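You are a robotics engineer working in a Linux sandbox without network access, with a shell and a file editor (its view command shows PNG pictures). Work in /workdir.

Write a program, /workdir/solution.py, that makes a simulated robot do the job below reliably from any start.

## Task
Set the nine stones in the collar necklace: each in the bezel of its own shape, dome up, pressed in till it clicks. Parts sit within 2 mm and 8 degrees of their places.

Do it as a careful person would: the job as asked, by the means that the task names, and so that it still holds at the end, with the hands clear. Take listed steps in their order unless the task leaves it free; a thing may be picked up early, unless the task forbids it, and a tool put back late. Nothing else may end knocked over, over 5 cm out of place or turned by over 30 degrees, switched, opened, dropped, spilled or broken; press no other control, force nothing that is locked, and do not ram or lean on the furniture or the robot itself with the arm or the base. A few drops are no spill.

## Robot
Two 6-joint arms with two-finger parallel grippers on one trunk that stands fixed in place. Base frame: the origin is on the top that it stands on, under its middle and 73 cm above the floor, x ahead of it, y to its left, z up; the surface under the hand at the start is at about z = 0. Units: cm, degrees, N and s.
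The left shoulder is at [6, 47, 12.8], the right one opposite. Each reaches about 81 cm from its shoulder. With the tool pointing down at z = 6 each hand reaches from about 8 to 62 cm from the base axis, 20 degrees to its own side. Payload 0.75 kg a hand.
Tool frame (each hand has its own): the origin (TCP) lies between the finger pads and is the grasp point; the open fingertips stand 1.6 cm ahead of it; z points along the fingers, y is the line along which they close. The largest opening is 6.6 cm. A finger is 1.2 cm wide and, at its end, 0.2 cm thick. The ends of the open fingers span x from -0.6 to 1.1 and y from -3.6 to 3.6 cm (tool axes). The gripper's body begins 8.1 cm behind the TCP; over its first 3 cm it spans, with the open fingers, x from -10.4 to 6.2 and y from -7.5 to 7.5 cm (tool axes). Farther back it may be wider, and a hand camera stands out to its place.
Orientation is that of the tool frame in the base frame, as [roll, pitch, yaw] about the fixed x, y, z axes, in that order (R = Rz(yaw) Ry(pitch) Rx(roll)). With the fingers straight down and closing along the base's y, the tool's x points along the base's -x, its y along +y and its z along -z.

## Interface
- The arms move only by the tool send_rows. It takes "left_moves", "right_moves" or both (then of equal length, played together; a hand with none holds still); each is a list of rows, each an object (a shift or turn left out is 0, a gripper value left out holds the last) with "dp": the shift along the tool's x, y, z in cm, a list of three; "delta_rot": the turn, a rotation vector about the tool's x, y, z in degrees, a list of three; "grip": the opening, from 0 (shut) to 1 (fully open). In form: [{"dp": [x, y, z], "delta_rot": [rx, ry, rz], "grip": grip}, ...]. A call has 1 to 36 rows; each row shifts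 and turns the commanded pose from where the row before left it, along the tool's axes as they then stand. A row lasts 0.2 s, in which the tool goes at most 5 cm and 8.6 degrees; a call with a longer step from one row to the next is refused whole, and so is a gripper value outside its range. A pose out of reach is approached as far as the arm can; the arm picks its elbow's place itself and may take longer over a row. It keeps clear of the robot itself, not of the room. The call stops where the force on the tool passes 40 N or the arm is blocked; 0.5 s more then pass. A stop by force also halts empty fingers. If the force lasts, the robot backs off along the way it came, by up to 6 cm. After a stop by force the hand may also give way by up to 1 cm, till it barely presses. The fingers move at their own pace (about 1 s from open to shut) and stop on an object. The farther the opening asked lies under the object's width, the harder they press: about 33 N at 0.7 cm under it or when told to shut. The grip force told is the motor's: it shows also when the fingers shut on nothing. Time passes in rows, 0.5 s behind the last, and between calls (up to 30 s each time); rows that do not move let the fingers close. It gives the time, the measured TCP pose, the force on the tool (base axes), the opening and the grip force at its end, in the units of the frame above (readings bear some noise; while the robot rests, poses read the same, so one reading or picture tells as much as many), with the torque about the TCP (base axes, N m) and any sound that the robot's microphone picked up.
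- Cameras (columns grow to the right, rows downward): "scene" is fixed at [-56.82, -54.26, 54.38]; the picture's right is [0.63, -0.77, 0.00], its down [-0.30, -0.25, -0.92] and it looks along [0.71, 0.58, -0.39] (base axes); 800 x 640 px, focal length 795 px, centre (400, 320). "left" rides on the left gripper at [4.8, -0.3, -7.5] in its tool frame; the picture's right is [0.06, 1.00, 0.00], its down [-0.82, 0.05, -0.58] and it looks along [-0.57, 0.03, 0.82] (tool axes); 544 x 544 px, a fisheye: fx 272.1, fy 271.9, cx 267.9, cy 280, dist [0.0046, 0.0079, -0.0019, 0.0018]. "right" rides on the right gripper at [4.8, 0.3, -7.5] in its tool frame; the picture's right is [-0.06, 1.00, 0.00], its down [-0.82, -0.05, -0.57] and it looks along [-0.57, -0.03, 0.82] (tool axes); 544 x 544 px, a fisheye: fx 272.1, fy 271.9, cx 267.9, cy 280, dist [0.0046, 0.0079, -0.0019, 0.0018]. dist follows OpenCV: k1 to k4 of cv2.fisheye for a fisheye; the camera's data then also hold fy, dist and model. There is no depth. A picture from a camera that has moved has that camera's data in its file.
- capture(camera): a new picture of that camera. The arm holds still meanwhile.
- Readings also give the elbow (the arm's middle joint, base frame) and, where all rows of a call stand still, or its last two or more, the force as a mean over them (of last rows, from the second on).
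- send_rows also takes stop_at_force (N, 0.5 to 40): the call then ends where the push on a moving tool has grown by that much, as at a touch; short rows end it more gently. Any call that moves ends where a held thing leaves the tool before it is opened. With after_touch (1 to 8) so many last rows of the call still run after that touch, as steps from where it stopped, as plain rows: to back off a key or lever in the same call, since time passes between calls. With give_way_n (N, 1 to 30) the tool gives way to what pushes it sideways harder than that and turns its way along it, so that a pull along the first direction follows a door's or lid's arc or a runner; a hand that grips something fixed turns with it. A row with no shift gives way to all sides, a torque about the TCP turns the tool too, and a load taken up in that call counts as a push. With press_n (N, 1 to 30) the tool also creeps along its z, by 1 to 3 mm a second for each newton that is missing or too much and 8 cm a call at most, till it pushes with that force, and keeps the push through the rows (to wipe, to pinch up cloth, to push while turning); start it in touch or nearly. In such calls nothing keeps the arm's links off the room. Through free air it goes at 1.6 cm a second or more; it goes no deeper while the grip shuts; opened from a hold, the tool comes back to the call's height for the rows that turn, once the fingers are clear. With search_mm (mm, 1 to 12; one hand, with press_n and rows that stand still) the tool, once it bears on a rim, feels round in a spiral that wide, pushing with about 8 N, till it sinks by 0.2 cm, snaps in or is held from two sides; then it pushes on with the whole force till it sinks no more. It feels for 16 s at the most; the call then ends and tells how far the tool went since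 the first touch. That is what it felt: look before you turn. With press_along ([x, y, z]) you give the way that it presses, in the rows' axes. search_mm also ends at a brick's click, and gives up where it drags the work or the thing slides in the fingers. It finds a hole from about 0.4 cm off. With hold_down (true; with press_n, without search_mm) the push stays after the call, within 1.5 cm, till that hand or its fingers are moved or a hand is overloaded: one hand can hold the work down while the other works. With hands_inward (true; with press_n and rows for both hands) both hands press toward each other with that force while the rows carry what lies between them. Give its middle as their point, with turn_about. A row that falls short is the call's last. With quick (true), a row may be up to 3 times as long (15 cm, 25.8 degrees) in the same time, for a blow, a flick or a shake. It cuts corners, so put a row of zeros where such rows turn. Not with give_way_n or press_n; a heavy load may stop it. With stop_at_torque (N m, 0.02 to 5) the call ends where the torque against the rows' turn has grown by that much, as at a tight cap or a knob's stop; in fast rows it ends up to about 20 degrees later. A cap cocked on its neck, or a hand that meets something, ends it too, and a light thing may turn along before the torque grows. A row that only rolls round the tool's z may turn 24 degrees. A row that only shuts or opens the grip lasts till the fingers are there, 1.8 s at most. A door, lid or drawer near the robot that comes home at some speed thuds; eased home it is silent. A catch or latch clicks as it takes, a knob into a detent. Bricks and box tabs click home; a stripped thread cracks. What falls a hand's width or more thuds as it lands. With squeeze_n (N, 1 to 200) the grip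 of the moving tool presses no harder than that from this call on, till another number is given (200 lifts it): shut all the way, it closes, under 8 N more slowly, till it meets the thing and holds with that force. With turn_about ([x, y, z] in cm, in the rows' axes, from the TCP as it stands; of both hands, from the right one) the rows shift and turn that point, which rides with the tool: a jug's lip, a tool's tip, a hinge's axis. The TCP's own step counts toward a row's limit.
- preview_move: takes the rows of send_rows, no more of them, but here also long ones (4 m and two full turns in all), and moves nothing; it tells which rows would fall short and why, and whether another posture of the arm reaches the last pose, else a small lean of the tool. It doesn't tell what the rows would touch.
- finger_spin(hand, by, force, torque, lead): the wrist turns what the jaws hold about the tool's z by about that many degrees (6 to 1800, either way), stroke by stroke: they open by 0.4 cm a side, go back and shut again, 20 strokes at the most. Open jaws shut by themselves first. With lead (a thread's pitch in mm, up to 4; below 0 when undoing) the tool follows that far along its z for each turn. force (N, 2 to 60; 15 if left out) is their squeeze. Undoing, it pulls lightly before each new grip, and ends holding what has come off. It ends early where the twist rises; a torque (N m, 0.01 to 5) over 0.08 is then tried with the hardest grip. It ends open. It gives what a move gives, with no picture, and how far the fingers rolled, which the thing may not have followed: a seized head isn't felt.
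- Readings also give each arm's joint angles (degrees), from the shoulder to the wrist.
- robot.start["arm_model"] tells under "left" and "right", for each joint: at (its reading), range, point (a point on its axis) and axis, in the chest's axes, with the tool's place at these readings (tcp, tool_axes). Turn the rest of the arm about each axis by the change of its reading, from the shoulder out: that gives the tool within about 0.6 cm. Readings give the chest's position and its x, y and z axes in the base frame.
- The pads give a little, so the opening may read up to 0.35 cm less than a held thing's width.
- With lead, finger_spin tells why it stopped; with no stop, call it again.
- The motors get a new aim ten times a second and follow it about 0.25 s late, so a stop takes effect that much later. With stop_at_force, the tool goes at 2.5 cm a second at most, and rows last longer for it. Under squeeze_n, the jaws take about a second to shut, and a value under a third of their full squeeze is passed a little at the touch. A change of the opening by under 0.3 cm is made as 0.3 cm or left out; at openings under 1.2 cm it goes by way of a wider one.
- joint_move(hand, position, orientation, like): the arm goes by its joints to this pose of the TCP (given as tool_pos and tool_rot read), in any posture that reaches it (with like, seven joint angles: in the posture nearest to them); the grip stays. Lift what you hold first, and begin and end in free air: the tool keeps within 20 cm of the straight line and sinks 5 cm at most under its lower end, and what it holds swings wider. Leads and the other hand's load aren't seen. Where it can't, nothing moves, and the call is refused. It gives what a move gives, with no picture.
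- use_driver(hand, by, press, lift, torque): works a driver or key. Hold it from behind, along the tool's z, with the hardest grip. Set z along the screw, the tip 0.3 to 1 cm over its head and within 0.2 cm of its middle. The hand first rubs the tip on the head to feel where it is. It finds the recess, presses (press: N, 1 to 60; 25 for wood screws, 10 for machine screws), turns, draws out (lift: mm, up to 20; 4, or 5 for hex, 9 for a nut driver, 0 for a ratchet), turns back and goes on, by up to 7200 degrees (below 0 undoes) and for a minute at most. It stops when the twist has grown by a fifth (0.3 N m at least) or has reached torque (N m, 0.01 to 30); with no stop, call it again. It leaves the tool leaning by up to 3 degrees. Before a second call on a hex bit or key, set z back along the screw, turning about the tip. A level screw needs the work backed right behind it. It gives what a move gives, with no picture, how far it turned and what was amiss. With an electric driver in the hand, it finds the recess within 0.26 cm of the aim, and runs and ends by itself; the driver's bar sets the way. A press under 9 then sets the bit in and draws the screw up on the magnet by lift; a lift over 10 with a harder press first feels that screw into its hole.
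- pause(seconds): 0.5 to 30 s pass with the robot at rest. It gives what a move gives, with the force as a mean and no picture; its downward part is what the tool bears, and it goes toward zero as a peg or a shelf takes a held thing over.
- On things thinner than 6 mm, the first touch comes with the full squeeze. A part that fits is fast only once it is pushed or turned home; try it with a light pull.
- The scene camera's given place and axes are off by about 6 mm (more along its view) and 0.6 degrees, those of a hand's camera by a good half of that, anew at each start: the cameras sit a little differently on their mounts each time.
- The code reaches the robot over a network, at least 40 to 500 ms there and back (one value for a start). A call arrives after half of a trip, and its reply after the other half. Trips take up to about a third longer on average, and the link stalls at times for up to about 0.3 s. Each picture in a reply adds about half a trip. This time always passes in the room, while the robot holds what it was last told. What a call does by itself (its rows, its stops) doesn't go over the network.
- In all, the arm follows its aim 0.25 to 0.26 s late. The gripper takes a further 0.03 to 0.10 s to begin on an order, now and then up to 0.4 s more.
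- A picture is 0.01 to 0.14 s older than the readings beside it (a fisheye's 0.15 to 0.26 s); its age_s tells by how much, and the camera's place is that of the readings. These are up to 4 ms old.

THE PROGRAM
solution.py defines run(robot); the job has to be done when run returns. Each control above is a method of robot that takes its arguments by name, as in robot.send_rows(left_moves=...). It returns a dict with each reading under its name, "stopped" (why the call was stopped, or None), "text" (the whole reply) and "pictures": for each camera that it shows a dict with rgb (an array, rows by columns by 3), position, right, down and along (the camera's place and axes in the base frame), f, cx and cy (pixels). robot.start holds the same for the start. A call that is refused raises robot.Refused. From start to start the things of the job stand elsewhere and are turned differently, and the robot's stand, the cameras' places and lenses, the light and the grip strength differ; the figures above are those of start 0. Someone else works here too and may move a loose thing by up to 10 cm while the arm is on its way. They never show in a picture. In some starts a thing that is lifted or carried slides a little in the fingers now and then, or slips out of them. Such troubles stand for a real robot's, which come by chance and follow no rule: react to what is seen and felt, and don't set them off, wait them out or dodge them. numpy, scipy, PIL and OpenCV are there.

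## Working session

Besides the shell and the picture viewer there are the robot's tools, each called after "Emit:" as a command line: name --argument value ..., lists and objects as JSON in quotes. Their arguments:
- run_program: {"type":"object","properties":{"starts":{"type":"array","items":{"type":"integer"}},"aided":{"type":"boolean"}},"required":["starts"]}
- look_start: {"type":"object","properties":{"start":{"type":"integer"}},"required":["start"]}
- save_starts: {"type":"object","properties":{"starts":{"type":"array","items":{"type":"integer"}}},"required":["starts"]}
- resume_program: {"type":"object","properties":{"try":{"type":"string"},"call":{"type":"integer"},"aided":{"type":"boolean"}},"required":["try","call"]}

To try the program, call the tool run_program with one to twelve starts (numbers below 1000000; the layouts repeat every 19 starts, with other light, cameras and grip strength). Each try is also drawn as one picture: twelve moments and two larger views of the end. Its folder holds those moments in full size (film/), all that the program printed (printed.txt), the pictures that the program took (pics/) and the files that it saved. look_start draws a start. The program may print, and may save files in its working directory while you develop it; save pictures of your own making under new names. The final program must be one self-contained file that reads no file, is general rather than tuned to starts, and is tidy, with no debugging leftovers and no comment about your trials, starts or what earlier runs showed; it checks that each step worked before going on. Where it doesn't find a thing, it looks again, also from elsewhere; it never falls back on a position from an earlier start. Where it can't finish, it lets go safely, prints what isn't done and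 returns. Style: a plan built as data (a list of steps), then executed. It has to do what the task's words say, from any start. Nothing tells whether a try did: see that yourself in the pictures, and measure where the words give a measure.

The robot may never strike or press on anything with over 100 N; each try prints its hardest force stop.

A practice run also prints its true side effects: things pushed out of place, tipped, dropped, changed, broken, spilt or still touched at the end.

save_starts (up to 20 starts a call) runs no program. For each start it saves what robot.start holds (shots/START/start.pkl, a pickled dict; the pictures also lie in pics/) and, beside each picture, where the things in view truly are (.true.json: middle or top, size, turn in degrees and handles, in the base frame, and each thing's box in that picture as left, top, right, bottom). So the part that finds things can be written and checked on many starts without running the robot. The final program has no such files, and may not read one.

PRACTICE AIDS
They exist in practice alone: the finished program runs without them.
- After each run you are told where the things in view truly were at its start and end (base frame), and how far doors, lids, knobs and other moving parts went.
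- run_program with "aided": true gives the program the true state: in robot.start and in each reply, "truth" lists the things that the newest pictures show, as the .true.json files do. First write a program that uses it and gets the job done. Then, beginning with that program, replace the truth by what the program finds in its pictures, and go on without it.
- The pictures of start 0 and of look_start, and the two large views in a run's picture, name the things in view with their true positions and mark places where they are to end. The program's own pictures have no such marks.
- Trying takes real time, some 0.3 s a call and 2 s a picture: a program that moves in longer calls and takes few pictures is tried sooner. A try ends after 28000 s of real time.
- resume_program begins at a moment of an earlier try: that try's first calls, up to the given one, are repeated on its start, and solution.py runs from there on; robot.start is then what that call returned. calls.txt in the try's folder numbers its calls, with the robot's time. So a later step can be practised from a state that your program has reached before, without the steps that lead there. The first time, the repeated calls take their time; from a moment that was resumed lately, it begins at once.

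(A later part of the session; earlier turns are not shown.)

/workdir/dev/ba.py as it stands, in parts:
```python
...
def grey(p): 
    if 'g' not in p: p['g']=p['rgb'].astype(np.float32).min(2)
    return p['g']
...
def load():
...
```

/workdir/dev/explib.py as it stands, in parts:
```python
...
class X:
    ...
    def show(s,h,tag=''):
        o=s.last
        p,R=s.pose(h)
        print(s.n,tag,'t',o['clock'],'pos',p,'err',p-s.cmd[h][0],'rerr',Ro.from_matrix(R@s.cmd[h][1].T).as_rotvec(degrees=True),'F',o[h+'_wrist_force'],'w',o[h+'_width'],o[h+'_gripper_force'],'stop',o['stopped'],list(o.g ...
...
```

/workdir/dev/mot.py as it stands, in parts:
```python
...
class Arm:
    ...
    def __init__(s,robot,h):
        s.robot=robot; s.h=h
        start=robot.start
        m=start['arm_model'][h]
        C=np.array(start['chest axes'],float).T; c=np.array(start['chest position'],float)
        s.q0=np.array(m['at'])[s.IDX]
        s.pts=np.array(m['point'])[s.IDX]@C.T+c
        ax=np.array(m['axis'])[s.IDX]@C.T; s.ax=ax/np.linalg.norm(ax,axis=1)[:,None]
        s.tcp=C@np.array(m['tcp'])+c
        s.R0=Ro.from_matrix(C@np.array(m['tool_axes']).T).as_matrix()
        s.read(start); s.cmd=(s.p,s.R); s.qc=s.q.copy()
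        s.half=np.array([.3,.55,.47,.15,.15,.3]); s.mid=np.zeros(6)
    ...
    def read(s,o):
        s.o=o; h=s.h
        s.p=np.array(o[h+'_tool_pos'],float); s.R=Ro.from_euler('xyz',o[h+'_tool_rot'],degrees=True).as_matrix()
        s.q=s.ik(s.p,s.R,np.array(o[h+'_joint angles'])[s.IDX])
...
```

```bash
cd /workdir/dev; cat > p1_geometry.py <<'E'
"""Set nine stones in the bezels of a collar necklace.

The necklace's outline serves as the reference: fitted to the hand cameras' pictures, it gives each
arm's true pose, from which the errors of the arm's readings are worked out. A stone is found by its
colour, measured by its outline, gripped by its wall, measured again in the fingers right over its
bezel, lowered in and pressed till it clicks.

Lengths are in cm, angles in degrees, forces in N. A pose is a 4 x 4 matrix; a twist is a shift and a
rotation vector, six numbers.
"""
from dataclasses import dataclass, field

import cv2
import numpy as np
from scipy import ndimage, optimize
from scipy.interpolate import CubicSpline
from scipy.spatial.transform import Rotation


# ---------------------------------------------------------------------------------------------------
# Poses

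def pose(shift=(0, 0, 0), turn=(0, 0, 0)):
    matrix = np.eye(4)
    matrix[:3, :3] = cv2.Rodrigues(np.radians(np.asarray(turn, float)))[0]
    matrix[:3, 3] = shift
    return matrix


def level(shift, yaw=0.0):
    return pose(shift, (0, 0, yaw))


def from_twist(twist):
    return pose(twist[:3], twist[3:])


def to_twist(matrix):
    return np.r_[matrix[:3, 3], Rotation.from_matrix(matrix[:3, :3]).as_rotvec(degrees=True)]


def inverse(matrix):
    return np.linalg.inv(matrix)


def transform(matrix, points):
    return np.asarray(points) @ matrix[:3, :3].T + matrix[:3, 3]


def yaw_of(matrix):
    return np.degrees(np.arctan2(matrix[1, 0], matrix[0, 0]))


def tilt_of(matrix):
    return np.degrees(np.arccos(np.clip(matrix[2, 2], -1, 1)))


def wrap(angle, period=360.0):
    return (angle + period / 2) % period - period / 2


def raised(matrix, by):
    return pose((0, 0, by)) @ matrix


def at_height(matrix, z):
    return raised(matrix, z - matrix[2, 3])


def apart(a, b):
    """Level distance between two poses."""
    return np.linalg.norm(a[:2, 3] - b[:2, 3])


def unit(vectors):
    return vectors / np.maximum(np.linalg.norm(vectors, axis=-1, keepdims=True), 1e-9)


def across(vectors):
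    """Plane vectors, turned clockwise by a right angle."""
    return np.stack([vectors[..., 1], -vectors[..., 0]], -1)


def with_z(xy, z):
    return np.c_[xy, np.broadcast_to(z, len(xy))]


FACE_DOWN = pose(turn=(180, 0, 0))


# ---------------------------------------------------------------------------------------------------
# Shapes of the parts. A stone's frame lies in the middle of its flat foot. The necklace's frame lies
# on the table under the middle of its pad, with x towards the clasp; a set stone has the same axes.

STONE_WALL, STONE_HEIGHT = 0.94, 1.4
BOARD_TOP, BOARD_RIM, PAD_TOP, PLATE_TOP, BEZEL_RIM, SEAT = 0.9, 1.2, 2.4, 2.69, 3.0, 2.6
PAD_HALF = np.array([10.0, 10.8])
BEZEL_PLAY = 0.045
COLOUR_FRINGE = 0.014  # a stone's colour ends this far inside its true outline


def circle(count):
    angles = np.arange(count) * 2 * np.pi / count
    return np.c_[np.cos(angles), np.sin(angles)]


def rounded_polygon(sides, apothem, corner):
    angles = (np.arange(sides)[:, None] + 0.5) * 2 * np.pi / sides
    centres = (apothem - corner) / np.cos(np.pi / sides) * np.exp(1j * angles)
    points = (centres + corner * np.exp(1j * (angles + np.linspace(-1, 1, 5) * np.pi / sides))).ravel()
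    return np.c_[points.real, points.imag]


def teardrop():
    radii = [1.679, 1.455, 1.245, 1.191, 1.251, 1.409, 1.563, 1.608, 1.598]
    spline = CubicSpline(np.arange(17) * np.pi / 8, radii + radii[-2::-1], bc_type="periodic")
    return circle(48) * spline(np.arange(48) * np.pi / 24)[:, None]


def trace(loop, spacing):
    """Walks round a closed polygon: each point's two corners, its share of the second, its normal."""
    edges = np.roll(loop, -1, 0) - loop
    lengths = np.linalg.norm(edges, axis=1)
    ends = np.r_[0, np.cumsum(lengths)]
    along = np.arange(0, ends[-1], spacing)
    first = np.searchsorted(ends, along, "right") - 1
    share = ((along - ends[first]) / lengths[first])[:, None]
    normals = across(unit(edges[first]))
    normals *= np.sign(np.sum((loop[first] - loop.mean(0)) * normals, axis=1))[:, None]
    return first, (first + 1) % len(loop), share, normals


@dataclass(eq=False)
class Shape:
    name: str
    outline: np.ndarray
    period: float  # the turn after which it looks the same
    hues: tuple
    grip_yaws: range  # directions, in its frame, that the tool's x may take
    grip_x: float = 0.0  # where it is widest
    mesh: np.ndarray = field(init=False)

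    def __post_init__(self):
        seen = self.outline - COLOUR_FRINGE * unit(self.outline)
        rings = [with_z(seen, 0.0)]
        for angle in np.radians([0, 30, 45, 60, 89]):
            z = STONE_WALL + (STONE_HEIGHT - STONE_WALL) * np.sin(angle) ** 1.43
            rings.append(with_z(seen * (0.505 + 0.495 * np.cos(angle) ** 1.43), z))
        self.mesh = np.vstack(rings)

    @property
    def radius(self):
        return np.linalg.norm(self.outline, axis=1).mean()

    def width(self, grip_yaw):
        return np.ptp(self.outline @ level((0, 0, 0), grip_yaw)[:2, 1])


TEARDROP = Shape("teardrop", teardrop(), 360, (155, 198), range(0, 360, 180), -0.45)
OVAL = Shape("oval", circle(48) * [1.25, 0.9], 180, (-15, 20), range(0, 360, 180))
SQUARE = Shape("square", rounded_polygon(4, 0.9, 0.33), 90, (208, 242), range(0, 360, 90))
HEXAGON = Shape("hexagonal", rounded_polygon(6, 0.95, 0.09), 60, (36, 66), range(30, 360, 60))
ROUND = Shape("round", circle(48) * 0.85, 15, (248, 305), range(0, 360, 15))
SHAPES = (TEARDROP, OVAL, SQUARE, HEXAGON, ROUND)


@dataclass(eq=False)
class Bezel:
    shape: Shape
    x: float
    y: float

    @property
    def seat(self):
        return pose((self.x, self.y, SEAT))


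BEZELS = [Bezel(TEARDROP, -5.821, 0.0)] + [
    Bezel(shape, x, side * y)
    for shape, x, y in ((OVAL, -4.663, 3.216), (SQUARE, -2.756, 5.754), (HEXAGON, -0.124, 7.25), (ROUND, 2.762, 7.607))
    for side in (1, -1)]


def plate_edges():
    """The outer and the inner arc of the collar's plate."""
    outer, inner = np.radians(np.linspace(75, 285, 106)), np.radians(np.linspace(85, 275, 76))
    bulge = 1 + 0.013 * np.cos(3 * outer) + 0.003 * np.cos(4 * outer)
    return (np.c_[1.775 + 10.015 * bulge * np.cos(outer), 9.014 * bulge * np.sin(outer)],
            np.c_[2.537 + 5.84 * np.cos(inner), 6.306 * np.sin(inner)])


def necklace_edges(empty_bezels):
    """Rows of x, y, the direction from light to dark, the height seen from either side, and a weight."""
    parts = []

    def add(xy, to_dark, z_from_light, z_from_dark, weight):
        parts.append(np.c_[xy, to_dark, np.tile([z_from_light, z_from_dark, weight], (len(xy), 1))])

    for arc, side in zip(plate_edges(), (1, -1)):
        add(arc, side * across(unit(np.gradient(arc, axis=0))), PLATE_TOP, 2.62, 1.0)
    for bezel in empty_bezels:
        outline = bezel.shape.outline
        first, second, share, normals = trace(outline, 0.2)
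        xy = outline[first] * (1 - share) + outline[second] * share + BEZEL_PLAY * normals
        add(xy + [bezel.x, bezel.y], -normals, BEZEL_RIM, 2.95, 0.7)
    for normal in np.array([[1, 0], [0, 1], [-1, 0], [0, -1]]):
        xy = (normal + np.linspace(-0.9, 0.9, 40)[:, None] * across(normal)) * PAD_HALF
        add(xy, np.tile(-normal, (len(xy), 1)), 0.87, 2.22, 0.3)
    return np.vstack(parts)


# A finger, in the tool's frame with y counted from its pad: the two corners of its tip, and a point on
# each of the two long edges that the hand's camera sees.
FINGER = np.array([[0.882, 0.005, 1.6], [-0.14, -0.017, 1.6], [1.493, 1.7, -1.795], [-1.799, 0.446, -3.0]])
FINGERTIP = np.array([0.3, 0.0, 1.6])
FULL_OPENING = 6.6


E
cat > p2_vision.py <<'E'
# ---------------------------------------------------------------------------------------------------
# Pictures

def camera_pose(data):
    matrix = pose(data["position"])
    matrix[:3, :3] = Rotation.from_matrix(np.array([data["right"], data["down"], data["along"]]).T).as_matrix()
    return matrix


class Picture:
    """A picture with its lens, the pose it is taken to have, and the fingers' outline if they show."""

    def __init__(self, data, camera, mount=None, opening=None):
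        self.rgb = np.asarray(data["rgb"], np.float32)
        self.camera = camera
        self.focal = np.array([data["f"], data.get("fy", data["f"])])
        self.centre = np.array([data["cx"], data["cy"]])
        self.fisheye = np.r_[data["dist"][::-1], 1] if data.get("model") == "fisheye" else None
        self.grey = self.rgb.min(2)
        red, green, blue = np.moveaxis(self.rgb, 2, 0)
        self.chroma = np.stack([0.707 * (red - green), 0.408 * (red + green - 2 * blue)])
        self.tips = None
        if mount is not None:
            corners = (FINGER[0] + [0, opening / 2, 0]) * [[1, -1, 1], [1, 1, 1]]
            self.tips = self.pixels(transform(inverse(mount), corners))

    def pixels(self, points):
        """Where points of the camera's frame show."""
        xy, z = points[..., :2], points[..., 2:]
        if self.fisheye is None:
            return xy / z * self.focal + self.centre
        angle = np.arctan2(np.linalg.norm(xy, axis=-1, keepdims=True), z)
        return unit(xy) * angle * np.polyval(self.fisheye, angle ** 2) * self.focal + self.centre

    def project(self, points):
        return self.pixels(transform(inverse(self.camera), points))

    def point_at(self, pixel, z):
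        """The point at height z that shows at this pixel, or None above the horizon."""
        xy = (np.asarray(pixel) - self.centre) / self.focal
        ray = np.r_[xy, 1]
        if self.fisheye is not None:
            angle = np.linalg.norm(xy)
            for _ in range(5):
                angle = np.linalg.norm(xy) / np.polyval(self.fisheye, angle ** 2)
            ray = np.r_[unit(xy) * np.sin(angle), np.cos(angle)]
        ray = self.camera[:3, :3] @ unit(ray)
        return None if ray[2] > -0.15 else self.camera[:3, 3] + ray * (z - self.camera[2, 3]) / ray[2]

    def shows(self, pixels, between_fingers=False):
        """Which pixels lie in the picture and are not covered by the fingers."""
        u, v = pixels[..., 0], pixels[..., 1]
        height, width = self.grey.shape
        inside = (u > 4) & (v > 4) & (u < width - 5) & (v < height - 5)
        if self.fisheye is not None:
            inside &= np.linalg.norm(pixels - self.centre, axis=-1) < 1.075 * self.focal[0]
        if self.tips is not None:
            (left, left_v), (right, right_v) = self.tips
            outside = np.maximum(np.maximum(left - u, u - right), 0)
            free = v < np.interp(u, [left, right], [left_v, right_v]) - 7 + np.minimum(0.36 * outside, 40)
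            inside &= free | (between_fingers & (u > left) & (u < right) & (v < left_v + 150))
        return inside


def sample(image, pixels):
    return ndimage.map_coordinates(image, [pixels[..., 1], pixels[..., 0]], order=1, mode="nearest")


def profiles(image, pixels, normals, reach):
    """The image along each normal, in quarter pixels and a little beyond the reach."""
    steps = np.arange(-reach - 2, reach + 2.01, 0.25)
    line = pixels[:, None] + normals[:, None] * steps[:, None]
    return sum(sample(image, line + side * across(normals)[:, None]) for side in (-1, 0, 1)) / 3


def steepest_fall(values, reach, least):
    """Where each profile falls fastest, counted from its middle, and whether that is a clear edge."""
    steps = np.arange(-reach - 2, reach + 2.01, 0.25)
    fall = -4 * ndimage.gaussian_filter1d(values, 3, axis=1, order=1)
    peak = np.zeros(fall.shape, bool)
    peak[:, 8:-8] = (fall[:, 8:-8] >= fall[:, 7:-9]) & (fall[:, 8:-8] > fall[:, 9:-7])
    best = np.clip(np.argmax(np.where(peak, fall * np.exp(-0.35 * (steps / reach) ** 2), 0), axis=1), 1, None)
    rows = np.arange(len(best))
    before, top, after = fall[rows, best - 1], fall[rows, best], fall[rows, best + 1]
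    offset = steps[best] + 0.125 * (before - after) / np.minimum(before - 2 * top + after, -1e-6)
    return offset, peak[rows, best] & (top > least)


@dataclass
class Fit:
    pose: np.ndarray  # in the camera's frame
    spread: np.ndarray  # covariance of a twist in the thing's own frame
    points: int  # outline points that should show
    match: float  # the share of them that lie on an edge


def fit_outline(picture, guess, sigmas, find_edges, reaches):
    """Moves a thing's pose in the camera's frame till its outline lies on the picture's edges.

    find_edges(pose, reach) gives the outline's points in the thing's frame, and for each its normal in
    the picture, the offset of the nearest edge, whether there is one, and a weight. sigmas tell how
    sure the guess is, as a twist in the thing's frame.
    """
    twist, prior = np.zeros(6), np.diag(1 / np.square(sigmas))
    for reach in reaches:
        points, normals, offsets, found, weights = find_edges(guess @ from_twist(twist), reach)
        if found.sum() < 8:
            return Fit(guess, np.linalg.inv(prior), len(points), 0.0)

        def along_normals(at):
            return np.sum(picture.pixels(transform(guess @ from_twist(at), points)) * normals, axis=1)

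        edges = along_normals(twist) + offsets
        for _ in range(4):
            now = along_normals(twist)
            slopes = np.stack([(along_normals(twist + 1e-4 * axis) - now) / 1e-4 for axis in np.eye(6)], 1)
            trust = found * weights / (1 + (4 * (edges - now) / reach) ** 2)
            normal_matrix = slopes.T @ (slopes * trust[:, None]) + prior
            twist = twist + np.linalg.solve(normal_matrix, slopes.T @ (trust * (edges - now)) - prior @ twist)
    match = np.mean(found & (abs(edges - along_normals(twist)) < 0.8))
    return Fit(guess @ from_twist(twist), np.linalg.inv(normal_matrix), len(points), match)


def edge_normals(picture, seen_pose, points, tangents):
    """Pixels of points on edges, and the edges' normals there."""
    pixels = picture.pixels(transform(seen_pose, points))
    return pixels, across(unit(picture.pixels(transform(seen_pose, points + 0.01 * tangents)) - pixels))


def fit_fingers(picture, mount, opening):
    """The tool's pose in the frame of its own camera, from the fingers' outline."""
    points, tangents = [], []
    for side in (-1, 1):
        corners = (FINGER + [0, opening / 2, 0]) * [1, side, 1]
        for start, end, count, margin in ((2, 0, 24, 0.06), (0, 1, 8, 0.2), (1, 3, 24, 0.06)):
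            edge = corners[end] - corners[start]
            points.append(corners[start] + np.linspace(margin, 1 - margin, count)[:, None] * edge)
            tangents.append(np.tile(side * edge, (count, 1)))
    points, tangents = np.vstack(points), np.vstack(tangents)
    brightness = picture.rgb.mean(2)

    def find_edges(tool, reach):
        pixels, normals = edge_normals(picture, tool, points, tangents)
        return (points, normals, *steepest_fall(profiles(brightness, pixels, normals, reach), reach, 5), 1.0)

    fits = [fit_outline(picture, inverse(mount) @ pose((x, 0, 0)), [1, 1, 1, 0.01, 0.01, 0.01], find_edges,
                        (20, 12, 7, 4, 2, 2)) for x in (0, -0.5, 0.5)]
    return max(fits, key=lambda fit: fit.match)


def visible_edges(picture, seen_pose, edges):
    """Those of the necklace's edges that should show: points, directions to the dark side, weights."""
    from_dark = np.sum((inverse(seen_pose)[:2, 3] - edges[:, :2]) * edges[:, 2:4], axis=1) > 0
    points = with_z(edges[:, :2], np.where(from_dark, edges[:, 5], edges[:, 4]))
    shown = picture.shows(picture.pixels(transform(seen_pose, points)))
    return points[shown], edges[shown, 2:4], edges[shown, 6]


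def fit_necklace(picture, necklace, edges, doubt):
    """The necklace's pose in the camera's frame; doubt is how far, in cm, the guess may be off."""
    guess = inverse(picture.camera) @ necklace
    colourful = cv2.dilate(np.uint8(np.linalg.norm(picture.chroma, axis=0) > 35), np.ones((9, 9), np.uint8))
    smooth = ndimage.gaussian_filter(picture.grey, 2.5)

    def contrast(seen_pose):
        points, to_dark, _ = visible_edges(picture, seen_pose, edges[::2])
        light, dark = (sample(smooth, picture.pixels(transform(seen_pose, points + with_z(side * to_dark, 0))))
                       for side in (-0.25, 0.25))
        return np.clip(light - dark, -40, 40).sum()

    def find_edges(seen_pose, reach):
        points, to_dark, weights = visible_edges(picture, seen_pose, edges)
        pixels, normals = edge_normals(picture, seen_pose, points, with_z(across(to_dark), 0))
        bare = sample(colourful, pixels) == 0
        offsets, found = steepest_fall(profiles(picture.grey, pixels, normals, reach), reach, 4)
        return points[bare], normals[bare], offsets[bare], found[bare], weights[bare]

    if doubt < 0.5:
        return fit_outline(picture, guess, [1, 1, 1, 3, 3, 3], find_edges, (6, 4, 3, 2, 2))
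    grid = np.arange(-doubt, doubt + 0.01, 0.3)
    starts = [max((guess @ level((x, y, z), yaw) for x in grid for y in grid), key=contrast)
              for z in (-0.8, 0.8) for yaw in (-3, 3)]
    fits = [fit_outline(picture, start, [2, 2, 2, 4, 4, 4], find_edges, (12, 9, 7, 5, 4, 3, 3, 2, 2)) for start in starts]
    return max(fits, key=lambda fit: fit.match * fit.points)


def search_necklace(picture):
    """Roughly where on the table the necklace lies, and how well its pattern matches there."""
    cell, half = 0.3, 42
    xs, ys = np.arange(-5, 62, cell), np.arange(-55, 55, cell)
    table = np.stack([*np.meshgrid(xs, ys, indexing="ij"), np.full((len(xs), len(ys)), PLATE_TOP)], -1)
    pixels = picture.project(table)
    shown = picture.shows(pixels, between_fingers=True)
    brightness = np.log(sample(picture.rgb.mean(2), pixels) + 20)
    plan = np.where(shown, brightness, brightness[shown].mean()).astype(np.float32)
    outer, inner = plate_edges()
    pad = PAD_HALF * [[1, 1], [1, -1], [-1, -1], [-1, 1]]
    areas = [(pad, 0), (np.vstack([outer, inner[::-1]]), 1)] + [(b.shape.outline + [b.x, b.y], 0) for b in BEZELS]
    best = (-1.0, None)
    for yaw in range(0, 360, 6):
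        pattern = np.ones((2 * half + 1, 2 * half + 1), np.float32)
        for polygon, value in areas:
            corners = polygon @ level((0, 0, 0), yaw)[:2, :2].T / cell + half
            cv2.fillPoly(pattern, [np.int32(np.round(corners[:, ::-1]))], value)
        scores = cv2.matchTemplate(plan, cv2.GaussianBlur(pattern, (0, 0), 1.2), cv2.TM_CCOEFF_NORMED)
        row, column = np.unravel_index(np.argmax(scores), scores.shape)
        if scores[row, column] > best[0]:
            best = (scores[row, column], level((xs[row + half], ys[column + half], 0), yaw))
    return best


def fit_stone(picture, shape, guess, sigmas, reaches=(6, 4, 2.5, 2)):
    """A stone's pose in the camera's frame, from the outline of its colour."""

    def find_edges(seen_pose, reach):
        corners = picture.pixels(transform(seen_pose, shape.mesh))
        hull = cv2.convexHull(np.float32(corners), returnPoints=False)[:, 0]
        first, second, share, normals = trace(corners[hull], 1.5)
        points = shape.mesh[hull[first]] * (1 - share) + shape.mesh[hull[second]] * share
        pixels = picture.pixels(transform(seen_pose, points))
        colours = np.stack([profiles(plane, pixels, normals, reach) for plane in picture.chroma], -1)
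        inner = [np.median(sample(plane, (pixels + pixels.mean(0)) / 2)) for plane in picture.chroma]
        towards_stone = unit(inner - colours[:, -1])
        return (points, normals, *steepest_fall(np.sum(colours * towards_stone[:, None], -1), reach, 2.5), 1.0)

    return fit_outline(picture, guess, sigmas, find_edges, reaches)


def colour_spots(picture, shape):
    """Points on the table where something of this stone's colour and size shows."""
    hue, saturation, value = np.moveaxis(cv2.cvtColor(cv2.blur(picture.rgb, (3, 3)) / 255, cv2.COLOR_RGB2HSV), 2, 0)
    low, high = shape.hues
    mask = ((hue - low) % 360 < high - low) & (saturation > 0.27) & (value > 0.18)
    if shape in (OVAL, HEXAGON):
        wood = (hue > 25) & (hue < 45) & (saturation > 0.2) & (value > 0.3)
        wood_hue, wood_saturation = (np.median(hue[wood]), np.median(saturation[wood])) if wood.any() else (33, 0.4)
        if shape is OVAL:
            mask &= saturation > 0.38
        else:
            mask &= hue * saturation > 1.42 * wood_hue * wood_saturation
    mask = cv2.morphologyEx(np.uint8(mask), cv2.MORPH_OPEN, np.ones((3, 3), np.uint8))
    mask = cv2.morphologyEx(mask, cv2.MORPH_CLOSE, np.ones((5, 5), np.uint8))
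    spots = []
    for contour in cv2.findContours(mask, cv2.RETR_EXTERNAL, cv2.CHAIN_APPROX_NONE)[0]:
        hull = cv2.moments(cv2.convexHull(contour))
        if hull["m00"] < 12:
            continue
        pixel = np.array([hull["m10"], hull["m01"]]) / hull["m00"]
        point = picture.point_at(pixel, BOARD_TOP + 0.6)
        if point is not None and 0 < point[0] < 55 and abs(point[1]) < 50:
            expected = cv2.contourArea(cv2.convexHull(np.float32(picture.project(shape.mesh + point - [0, 0, 0.6]))))
            if 0.35 < hull["m00"] / expected < 1.9:
                spots.append(pixel)
    return spots


def measure_stone(picture, shape, pixel):
    """The pose of a stone that stands on its foot at this pixel, and how well its outline matches."""
    best = None
    for z in (BOARD_TOP, PAD_TOP):
        middle = picture.point_at(pixel, z + 0.55) - [0, 0, 0.55]
        for yaw in np.arange(0, shape.period, 30):
            guess = inverse(picture.camera) @ level(middle, yaw)
            fit = fit_stone(picture, shape, guess, [1, 1, 0.7, 0.3, 0.3, 0.1 if shape is ROUND else 30])
            if best is None or fit.match > best.match:
                best = fit
        if best.match > 0.85:
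            break
    return picture.camera @ best.pose, best.match


E
cat > t1.py <<'E'
exec(open('p1_geometry.py').read()+open('p2_vision.py').read())
import pickle,json,time,sys
np.set_printoptions(precision=2,suppress=True,linewidth=200)
def tool(o,h):
    T=pose(o[h+'_tool_pos']); T[:3,:3]=Rotation.from_euler('xyz',o[h+'_tool_rot'],degrees=True).as_matrix(); return T
for i in range(19):
    s=pickle.load(open(f'../shots/{i}/start.pkl','rb'))
    T={}
    for c in ['scene','left','right']:
        for t in json.load(open(f'../shots/{i}/pics/000_{c}.true.json'))['things']: T[(t['name'],tuple(t['centre']))]=t
    for c in ('scene','left','right'):
        d=s['pictures'][c]; t0=time.time(); msg=''
        if c=='scene': P=Picture(d,camera_pose(d))
        else:
            m=inverse(tool(s,c))@camera_pose(d); P=Picture(d,camera_pose(d),m,6.6)
            f=fit_fingers(P,m,6.6); m=inverse(f.pose); P=Picture(d,camera_pose(d),m,6.6); msg='fing %.2f %s'%(f.match,m[:3,3])
        sc,N=search_necklace(P); msg+=' neck %.2f %s %d'%(sc,N[:2,3],yaw_of(N))
        if c!='scene' and sc>.5:
            f=fit_necklace(P,N,necklace_edges(BEZELS),1.2); msg+=' fit %d %.2f %s'%(f.points,f.match,to_twist(P.camera@f.pose))
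        hit=0;false=[];miss=[]
        for sh in SHAPES:
            sp=[P.point_at(u,1.5) for u in colour_spots(P,sh)]
            tr=[np.array(t['centre']) for t in T.values() if t['name'].startswith(sh.name)]
            for p in sp:
                if min(np.linalg.norm((p-t)[:2]) for t in tr)>4: false.append((sh.name[0],p[:2].round().tolist()))
            for t in tr:
                if any(np.linalg.norm((p-t)[:2])<4 for p in sp): hit+=1
                elif P.shows(P.project(t),True): miss.append((sh.name[0],P.project(t).round().tolist()))
        print(i,c,msg,'hit',hit,'miss',miss,'false',false)
E
time python3 t1.py
```

```text
0 scene  neck 0.53 [7.6 0.2] 132 hit 8 miss [('s', [287.0, 381.0])] false [('s', [9.0, 21.0]), ('s', [32.0, 40.0]), ('s', [32.0, 43.0]), ('s', [39.0, 49.0])]
0 left fing 0.77 [ 5.17 -0.18 -8.05] neck 0.75 [23.2 -6.7] 0 fit 637 0.99 [22.99 -7.04 -0.88 -1.77 -1.56 -0.75] hit 9 miss [] false []
0 right fing 0.96 [ 4.89  0.34 -7.44] neck 0.43 [49.  10.7] -48 hit 5 miss [] false []
1 scene  neck 0.46 [ 31.3 -16. ] 156 hit 8 miss [('s', [276.0, 245.0])] false [('s', [17.0, 20.0])]
1 left fing 0.99 [ 5.15 -0.13 -7.94] neck 0.73 [23.5 -6.4] 0 fit 643 0.98 [23.29 -6.54 -1.02 -0.25 -1.34  2.07] hit 9 miss [] false []
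1 right fing 0.95 [ 5.4  -0.06 -7.64] neck 0.55 [ 33.1 -11.8] 150 fit 399 0.12 [ 30.72 -11.5    0.46   5.43   1.37 150.48] hit 5 miss [] false []
2 scene  neck 0.64 [21.7  2. ] 0 hit 9 miss [] false []
2 left fing 0.78 [ 4.27  0.21 -6.93] neck 0.67 [21.4  4.7] 0 fit 398 0.97 [21.54  4.71  0.53 -0.08  0.75 -2.6 ] hit 7 miss [] false []
2 right fing 1.00 [ 4.95  0.29 -7.22] neck 0.58 [22.   4.7] 0 fit 533 0.97 [22.09  4.46  0.57  0.01  1.99 -0.99] hit 8 miss [] false []
3 scene  neck 0.50 [ 7.6 41. ] -144 hit 9 miss [] false []
3 left fing 0.92 [ 4.57 -0.57 -7.87] neck 0.35 [12.1 26.9] 18 hit 1 miss [] false []
3 right fing 0.97 [ 4.76  0.51 -7.9 ] neck 0.43 [ 29.5 -17.8] 138 hit 6 miss [] false []
4 scene  neck 0.51 [ 7.6 40.4] -138 hit 9 miss [] false []
4 left fing 0.99 [ 4.96 -0.11 -7.26] neck 0.71 [23.2  2.9] 6 fit 487 0.93 [23.31  2.93 -0.06 -0.23 -0.5   6.97] hit 6 miss [] false []
4 right fing 0.98 [ 4.5   0.47 -7.46] neck 0.61 [24.7  2. ] 0 fit 628 0.96 [24.5   3.09 -1.58 -3.02 -2.94 -0.87] hit 5 miss [('h', [529.0, 168.0])] false [('o', [26.0, 20.0]), ('h', [31.0, 21.0]), ('r', [18.0, 17.0])]
5 scene  neck 0.49 [ 8.8 39.5] -144 hit 9 miss [] false []
5 left fing 0.92 [ 4.89 -0.13 -7.57] neck 0.37 [14.2 24.5] 18 hit 1 miss [] false []
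5 right fing 0.99 [ 5.2   0.23 -8.05] neck 0.35 [ 35.8 -12.1] 144 hit 2 miss [] false [('h', [23.0, -17.0])]
6 scene  neck 0.65 [19.6  0.2] 0 hit 7 miss [('o', [461.0, 367.0]), ('s', [314.0, 372.0])] false [('o', [30.0, 20.0]), ('s', [14.0, 26.0])]
6 left fing 0.99 [ 5.21 -0.45 -8.05] neck 0.65 [22.9  4.1] 0 fit 461 1.00 [22.96  4.09 -0.69 -0.87 -0.1   0.78] hit 6 miss [('h', [73.0, 109.0])] false []
6 right fing 0.99 [ 5.1   0.58 -8.27] neck 0.57 [22.3  2.9] 0 fit 524 0.97 [22.03  3.41 -0.81 -0.63  3.24 -0.88] hit 7 miss [] false []
7 scene  neck 0.58 [20.2 -2.5] 0 hit 9 miss [] false []
7 left fing 0.90 [ 5.38 -0.65 -8.  ] neck 0.75 [23.2  0.5] 0 fit 644 1.00 [23.06  0.4  -0.65  0.22  0.14 -2.92] hit 9 miss [] false []
7 right fing 0.71 [ 4.62  0.09 -7.35] neck 0.57 [21.4 -1. ] 0 fit 496 0.93 [21.38 -0.96  0.3  -0.61  3.14 -1.41] hit 7 miss [] false []
8 scene  neck 0.58 [21.4  6.5] 0 hit 9 miss [] false []
8 left fing 0.98 [ 4.41  0.01 -7.63] neck 0.86 [22.   7.7] 0 fit 635 0.98 [22.03  7.79  0.04 -1.88 -0.12  0.64] hit 8 miss [] false []
8 right fing 1.00 [ 4.66  0.54 -7.33] neck 0.53 [21.7  9.5] 12 fit 273 0.37 [19.59 10.12 -1.63 -3.57  7.52 24.85] hit 5 miss [('h', [517.0, 134.0]), ('r', [250.0, 6.0])] false [('h', [24.0, 28.0])]
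9 scene  neck 0.49 [ 7.6 41.3] -138 hit 9 miss [] false []
9 left fing 0.94 [ 4.12 -0.38 -7.26] neck 0.37 [15.7 28.4] 18 hit 1 miss [] false []
9 right fing 0.92 [ 4.65  0.52 -6.92] neck 0.57 [49.3  3.2] 126 fit 0 0.00 [ 49.08   4.52  -0.8   -0.     0.   123.  ] hit 3 miss [('r', [377.0, 9.0])] false []
10 scene  neck 0.54 [9.1 3.2] 138 hit 9 miss [] false []
10 left fing 0.97 [ 4.8  -0.28 -7.84] neck 0.75 [24.1 -0.1] 0 fit 644 0.99 [23.87 -0.04 -0.82  1.56 -3.2   0.5 ] hit 8 miss [] false []
10 right fing 0.97 [ 4.61  0.06 -7.93] neck 0.55 [ 49.3 -37. ] 0 fit 0 0.00 [ 48.1 -38.2  -0.8   0.   -0.   -3. ] hit 5 miss [] false []
11 scene  neck 0.44 [ 7.6 42.2] -138 hit 9 miss [] false []
11 left fing 1.00 [ 4.49 -0.56 -6.95] neck 0.69 [24.4  7.4] 0 fit 541 0.99 [24.27  7.34 -0.91  4.93 -3.7  -1.7 ] hit 4 miss [('t', [75.0, 68.0]), ('s', [457.0, 68.0]), ('h', [445.0, 108.0])] false [('t', [24.0, -10.0]), ('o', [17.0, -8.0]), ('s', [22.0, 31.0]), ('h', [28.0, 29.0])]
11 right fing 1.00 [ 4.93  0.02 -7.26] neck 0.54 [20.5  5.3] 0 fit 408 0.95 [20.26  5.33  1.23  1.62  1.55  2.88] hit 5 miss [] false []
12 scene  neck 0.52 [ 7.6 36.2] -131 hit 8 miss [('s', [414.0, 359.0])] false []
12 left fing 0.81 [ 5.09 -0.77 -7.55] neck 0.51 [45.4 11. ] 12 fit 0 0.00 [45.69 11.06 -0.8   0.   -0.    9.  ] hit 2 miss [] false []
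12 right fing 0.98 [ 4.52  0.45 -7.36] neck 0.38 [48.1 -7.6] 132 hit 4 miss [] false []
13 scene  neck 0.48 [ 7.6 42.2] -138 hit 9 miss [] false []
13 left fing 0.89 [ 4.64 -0.22 -7.8 ] neck 0.36 [12.4 26.6] 18 hit 1 miss [] false []
13 right fing 0.98 [ 4.98  0.34 -7.22] neck 0.43 [ 34.  -17.5] 144 hit 4 miss [] false [('o', [23.0, -22.0])]
14 scene  neck 0.53 [ 8.5 42.2] 42 hit 9 miss [] false []
14 left fing 0.93 [ 4.64 -0.2  -7.31] neck 0.37 [16.  27.8] 18 hit 1 miss [] false []
14 right fing 0.99 [ 5.17  0.19 -7.72] neck 0.65 [22. -4.] 0 fit 588 0.94 [22.12 -4.16  0.47  2.24 -0.64  2.16] hit 7 miss [] false []
15 scene  neck 0.53 [ 7.6 37.1] -126 hit 7 miss [('s', [393.0, 345.0]), ('r', [544.0, 355.0])] false [('s', [7.0, 11.0])]
15 left fing 0.80 [ 4.89 -0.24 -7.99] neck 0.37 [16.  27.5] 18 hit 0 miss [] false []
15 right fing 1.00 [ 4.72  0.28 -7.28] neck 0.56 [21.7 -7.9] 0 fit 417 0.97 [21.6  -6.92 -0.66 -2.06  0.76  1.05] hit 7 miss [] false []
16 scene  neck 0.52 [46.  -7.9] 6 hit 9 miss [] false [('s', [17.0, -21.0])]
16 left fing 0.97 [ 5.18 -0.06 -7.76] neck 0.70 [23.5  6.2] 0 fit 548 0.99 [23.39  6.03 -0.8   1.87 -0.71 -2.54] hit 8 miss [] false []
16 right fing 1.00 [ 4.73  0.42 -7.4 ] neck 0.48 [25.9  5.3] -90 hit 5 miss [] false []
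17 scene  neck 0.63 [21.4  5.6] 0 hit 9 miss [] false []
17 left fing 0.99 [ 4.22 -0.26 -6.86] neck 0.85 [22.6  8. ] 0 fit 629 0.98 [22.76  7.97  0.39 -1.76 -2.71 -0.65] hit 8 miss [] false []
17 right fing 0.99 [ 4.84  0.51 -7.94] neck 0.56 [22.9  9.2] 0 fit 288 0.94 [22.89  9.78 -0.36  0.17 -0.24 -1.1 ] hit 4 miss [] false []
18 scene  neck 0.54 [45.7  6.2] 180 hit 9 miss [] false []
18 left fing 0.95 [ 4.59 -0.67 -7.38] neck 0.73 [22.9  7.4] 0 fit 556 0.99 [22.69  7.25 -0.22  2.41 -0.16 -2.46] hit 9 miss [] false []
18 right fing 0.97 [ 4.77  0.08 -7.76] neck 0.51 [ 48.7 -22.3] 0 fit 0 0.00 [ 49.3 -21.1  -0.8  -0.    0.   -3. ] hit 4 miss [] false []
real	0m22.250s
user	0m22.118s
sys	0m0.322s
```

```bash
cd /workdir; ls -la . dev runs; cat dev/p1_geometry.py
```

```text
.:
total 48
drwxr-xr-x  8 agent agent 4096 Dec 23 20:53 .
drwxr-xr-x 22 root  root  4096 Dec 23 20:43 ..
drwxr-xr-x  2 agent agent 4096 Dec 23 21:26 dev
-rw-r--r--  1 agent agent  459 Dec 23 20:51 mont.py
drwxr-xr-x  2 agent agent 4096 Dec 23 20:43 pics
drwxr-xr-x  7 agent agent 4096 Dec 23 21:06 runs
drwxr-xr-x 21 agent agent 4096 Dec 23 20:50 shots
-rw-r--r--  1 agent agent 5405 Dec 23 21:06 solution.py
drwxr-xr-x  3 agent agent 4096 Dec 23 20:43 start0
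-rw-r--r--  1 agent agent  601 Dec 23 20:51 summ.py
drwxr-xr-x  2 agent agent 4096 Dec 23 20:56 v

dev:
total 57756
drwxr-xr-x 2 agent agent     4096 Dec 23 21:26 .
drwxr-xr-x 8 agent agent     4096 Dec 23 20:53 ..
-rw-r--r-- 1 agent agent      723 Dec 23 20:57 an1.py
-rw-r--r-- 1 agent agent      710 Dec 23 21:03 an2.py
-rw-r--r-- 1 agent agent     6149 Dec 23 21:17 ba.py
-rw-r--r-- 1 agent agent     7135 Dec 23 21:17 ba0.pkl
-rw-r--r-- 1 agent agent     7564 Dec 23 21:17 ba1.pkl
-rw-r--r-- 1 agent agent     1897 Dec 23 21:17 ba2.py
-rw-r--r-- 1 agent agent     1736 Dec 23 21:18 cal.py
-rw-r--r-- 1 agent agent     1495 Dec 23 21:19 cal2.py
-rw-r--r-- 1 agent agent 59002057 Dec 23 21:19 calpics.pkl
-rw-r--r-- 1 agent agent      996 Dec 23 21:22 col.py
-rw-r--r-- 1 agent agent     1169 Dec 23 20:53 e1.py
-rw-r--r-- 1 agent agent      963 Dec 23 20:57 e2.py
-rw-r--r-- 1 agent agent     1356 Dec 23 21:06 e3.py
-rw-r--r-- 1 agent agent     2125 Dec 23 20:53 explib.py
-rw-r--r-- 1 agent agent     2830 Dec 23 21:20 fg.py
-rw-r--r-- 1 agent agent      537 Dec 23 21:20 fing.pkl
-rw-r--r-- 1 agent agent     1237 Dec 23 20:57 kin.py
-rw-r--r-- 1 agent agent      969 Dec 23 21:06 logwrap.py
-rw-r--r-- 1 agent agent     3080 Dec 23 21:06 mot.py
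-rw-r--r-- 1 agent agent     7675 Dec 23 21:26 p1_geometry.py
-rw-r--r-- 1 agent agent    14149 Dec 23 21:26 p2_vision.py
-rw-r--r-- 1 agent agent     4793 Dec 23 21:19 st.py
-rw-r--r-- 1 agent agent      371 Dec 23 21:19 stone.pkl
-rw-r--r-- 1 agent agent     1749 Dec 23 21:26 t1.py
-rw-r--r-- 1 agent agent     1988 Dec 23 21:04 vis.py

runs:
total 28
drwxr-xr-x 7 agent agent 4096 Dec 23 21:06 .
drwxr-xr-x 8 agent agent 4096 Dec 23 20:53 ..
drwxr-xr-x 3 agent agent 4096 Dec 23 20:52 002_start4
drwxr-xr-x 4 agent agent 4096 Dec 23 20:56 003_start0
drwxr-xr-x 4 agent agent 4096 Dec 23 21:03 004_start0
drwxr-xr-x 4 agent agent 4096 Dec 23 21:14 005_start26
drwxr-xr-x 4 agent agent 4096 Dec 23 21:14 005_start7
"""Set nine stones in the bezels of a collar necklace.

The necklace's outline serves as the reference: fitted to the hand cameras' pictures, it gives each
arm's true pose, from which the errors of the arm's readings are worked out. A stone is found by its
colour, measured by its outline, gripped by its wall, measured again in the fingers right over its
bezel, lowered in and pressed till it clicks.

Lengths are in cm, angles in degrees, forces in N. A pose is a 4 x 4 matrix; a twist is a shift and a
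rotation vector, six numbers.
"""
from dataclasses import dataclass, field

import cv2
import numpy as np
from scipy import ndimage, optimize
from scipy.interpolate import CubicSpline
from scipy.spatial.transform import Rotation


# ---------------------------------------------------------------------------------------------------
# Poses

def pose(shift=(0, 0, 0), turn=(0, 0, 0)):
    matrix = np.eye(4)
    matrix[:3, :3] = cv2.Rodrigues(np.radians(np.asarray(turn, float)))[0]
    matrix[:3, 3] = shift
    return matrix


def level(shift, yaw=0.0):
    return pose(shift, (0, 0, yaw))


def from_twist(twist):
    return pose(twist[:3], twist[3:])


def to_twist(matrix):
    return np.r_[matrix[:3, 3], Rotation.from_matrix(matrix[:3, :3]).as_rotvec(degrees=True)]


def inverse(matrix):
    return np.linalg.inv(matrix)


def transform(matrix, points):
    return np.asarray(points) @ matrix[:3, :3].T + matrix[:3, 3]


def yaw_of(matrix):
    return np.degrees(np.arctan2(matrix[1, 0], matrix[0, 0]))


def tilt_of(matrix):
    return np.degrees(np.arccos(np.clip(matrix[2, 2], -1, 1)))


def wrap(angle, period=360.0):
    return (angle + period / 2) % period - period / 2


def raised(matrix, by):
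    return pose((0, 0, by)) @ matrix


def at_height(matrix, z):
    return raised(matrix, z - matrix[2, 3])


def apart(a, b):
    """Level distance between two poses."""
    return np.linalg.norm(a[:2, 3] - b[:2, 3])


def unit(vectors):
    return vectors / np.maximum(np.linalg.norm(vectors, axis=-1, keepdims=True), 1e-9)


def across(vectors):
    """Plane vectors, turned clockwise by a right angle."""
    return np.stack([vectors[..., 1], -vectors[..., 0]], -1)


def with_z(xy, z):
    return np.c_[xy, np.broadcast_to(z, len(xy))]


FACE_DOWN = pose(turn=(180, 0, 0))


# ---------------------------------------------------------------------------------------------------
# Shapes of the parts. A stone's frame lies in the middle of its flat foot. The necklace's frame lies
# on the table under the middle of its pad, with x towards the clasp; a set stone has the same axes.

STONE_WALL, STONE_HEIGHT = 0.94, 1.4
BOARD_TOP, BOARD_RIM, PAD_TOP, PLATE_TOP, BEZEL_RIM, SEAT = 0.9, 1.2, 2.4, 2.69, 3.0, 2.6
PAD_HALF = np.array([10.0, 10.8])
BEZEL_PLAY = 0.045
COLOUR_FRINGE = 0.014  # a stone's colour ends this far inside its true outline


def circle(count):
    angles = np.arange(count) * 2 * np.pi / count
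    return np.c_[np.cos(angles), np.sin(angles)]


def rounded_polygon(sides, apothem, corner):
    angles = (np.arange(sides)[:, None] + 0.5) * 2 * np.pi / sides
    centres = (apothem - corner) / np.cos(np.pi / sides) * np.exp(1j * angles)
    points = (centres + corner * np.exp(1j * (angles + np.linspace(-1, 1, 5) * np.pi / sides))).ravel()
    return np.c_[points.real, points.imag]


def teardrop():
    radii = [1.679, 1.455, 1.245, 1.191, 1.251, 1.409, 1.563, 1.608, 1.598]
    spline = CubicSpline(np.arange(17) * np.pi / 8, radii + radii[-2::-1], bc_type="periodic")
    return circle(48) * spline(np.arange(48) * np.pi / 24)[:, None]


def trace(loop, spacing):
    """Walks round a closed polygon: each point's two corners, its share of the second, its normal."""
    edges = np.roll(loop, -1, 0) - loop
    lengths = np.linalg.norm(edges, axis=1)
    ends = np.r_[0, np.cumsum(lengths)]
    along = np.arange(0, ends[-1], spacing)
    first = np.searchsorted(ends, along, "right") - 1
    share = ((along - ends[first]) / lengths[first])[:, None]
    normals = across(unit(edges[first]))
    normals *= np.sign(np.sum((loop[first] - loop.mean(0)) * normals, axis=1))[:, None]
    return first, (first + 1) % len(loop), share, normals


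@dataclass(eq=False)
class Shape:
    name: str
    outline: np.ndarray
    period: float  # the turn after which it looks the same
    hues: tuple
    grip_yaws: range  # directions, in its frame, that the tool's x may take
    grip_x: float = 0.0  # where it is widest
    mesh: np.ndarray = field(init=False)

    def __post_init__(self):
        seen = self.outline - COLOUR_FRINGE * unit(self.outline)
        rings = [with_z(seen, 0.0)]
        for angle in np.radians([0, 30, 45, 60, 89]):
            z = STONE_WALL + (STONE_HEIGHT - STONE_WALL) * np.sin(angle) ** 1.43
            rings.append(with_z(seen * (0.505 + 0.495 * np.cos(angle) ** 1.43), z))
        self.mesh = np.vstack(rings)

    @property
    def radius(self):
        return np.linalg.norm(self.outline, axis=1).mean()

    def width(self, grip_yaw):
        return np.ptp(self.outline @ level((0, 0, 0), grip_yaw)[:2, 1])


TEARDROP = Shape("teardrop", teardrop(), 360, (155, 198), range(0, 360, 180), -0.45)
OVAL = Shape("oval", circle(48) * [1.25, 0.9], 180, (-15, 20), range(0, 360, 180))
SQUARE = Shape("square", rounded_polygon(4, 0.9, 0.33), 90, (208, 242), range(0, 360, 90))
HEXAGON = Shape("hexagonal", rounded_polygon(6, 0.95, 0.09), 60, (36, 66), range(30, 360, 60))
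ROUND = Shape("round", circle(48) * 0.85, 15, (248, 305), range(0, 360, 15))
SHAPES = (TEARDROP, OVAL, SQUARE, HEXAGON, ROUND)


@dataclass(eq=False)
class Bezel:
    shape: Shape
    x: float
    y: float

    @property
    def seat(self):
        return pose((self.x, self.y, SEAT))


BEZELS = [Bezel(TEARDROP, -5.821, 0.0)] + [
    Bezel(shape, x, side * y)
    for shape, x, y in ((OVAL, -4.663, 3.216), (SQUARE, -2.756, 5.754), (HEXAGON, -0.124, 7.25), (ROUND, 2.762, 7.607))
    for side in (1, -1)]


def plate_edges():
    """The outer and the inner arc of the collar's plate."""
    outer, inner = np.radians(np.linspace(75, 285, 106)), np.radians(np.linspace(85, 275, 76))
    bulge = 1 + 0.013 * np.cos(3 * outer) + 0.003 * np.cos(4 * outer)
    return (np.c_[1.775 + 10.015 * bulge * np.cos(outer), 9.014 * bulge * np.sin(outer)],
            np.c_[2.537 + 5.84 * np.cos(inner), 6.306 * np.sin(inner)])


def necklace_edges(empty_bezels):
    """Rows of x, y, the direction from light to dark, the height seen from either side, and a weight."""
    parts = []

    def add(xy, to_dark, z_from_light, z_from_dark, weight):
        parts.append(np.c_[xy, to_dark, np.tile([z_from_light, z_from_dark, weight], (len(xy), 1))])

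    for arc, side in zip(plate_edges(), (1, -1)):
        add(arc, side * across(unit(np.gradient(arc, axis=0))), PLATE_TOP, 2.62, 1.0)
    for bezel in empty_bezels:
        outline = bezel.shape.outline
        first, second, share, normals = trace(outline, 0.2)
        xy = outline[first] * (1 - share) + outline[second] * share + BEZEL_PLAY * normals
        add(xy + [bezel.x, bezel.y], -normals, BEZEL_RIM, 2.95, 0.7)
    for normal in np.array([[1, 0], [0, 1], [-1, 0], [0, -1]]):
        xy = (normal + np.linspace(-0.9, 0.9, 40)[:, None] * across(normal)) * PAD_HALF
        add(xy, np.tile(-normal, (len(xy), 1)), 0.87, 2.22, 0.3)
    return np.vstack(parts)


# A finger, in the tool's frame with y counted from its pad: the two corners of its tip, and a point on
# each of the two long edges that the hand's camera sees.
FINGER = np.array([[0.882, 0.005, 1.6], [-0.14, -0.017, 1.6], [1.493, 1.7, -1.795], [-1.799, 0.446, -3.0]])
FINGERTIP = np.array([0.3, 0.0, 1.6])
FULL_OPENING = 6.6
```

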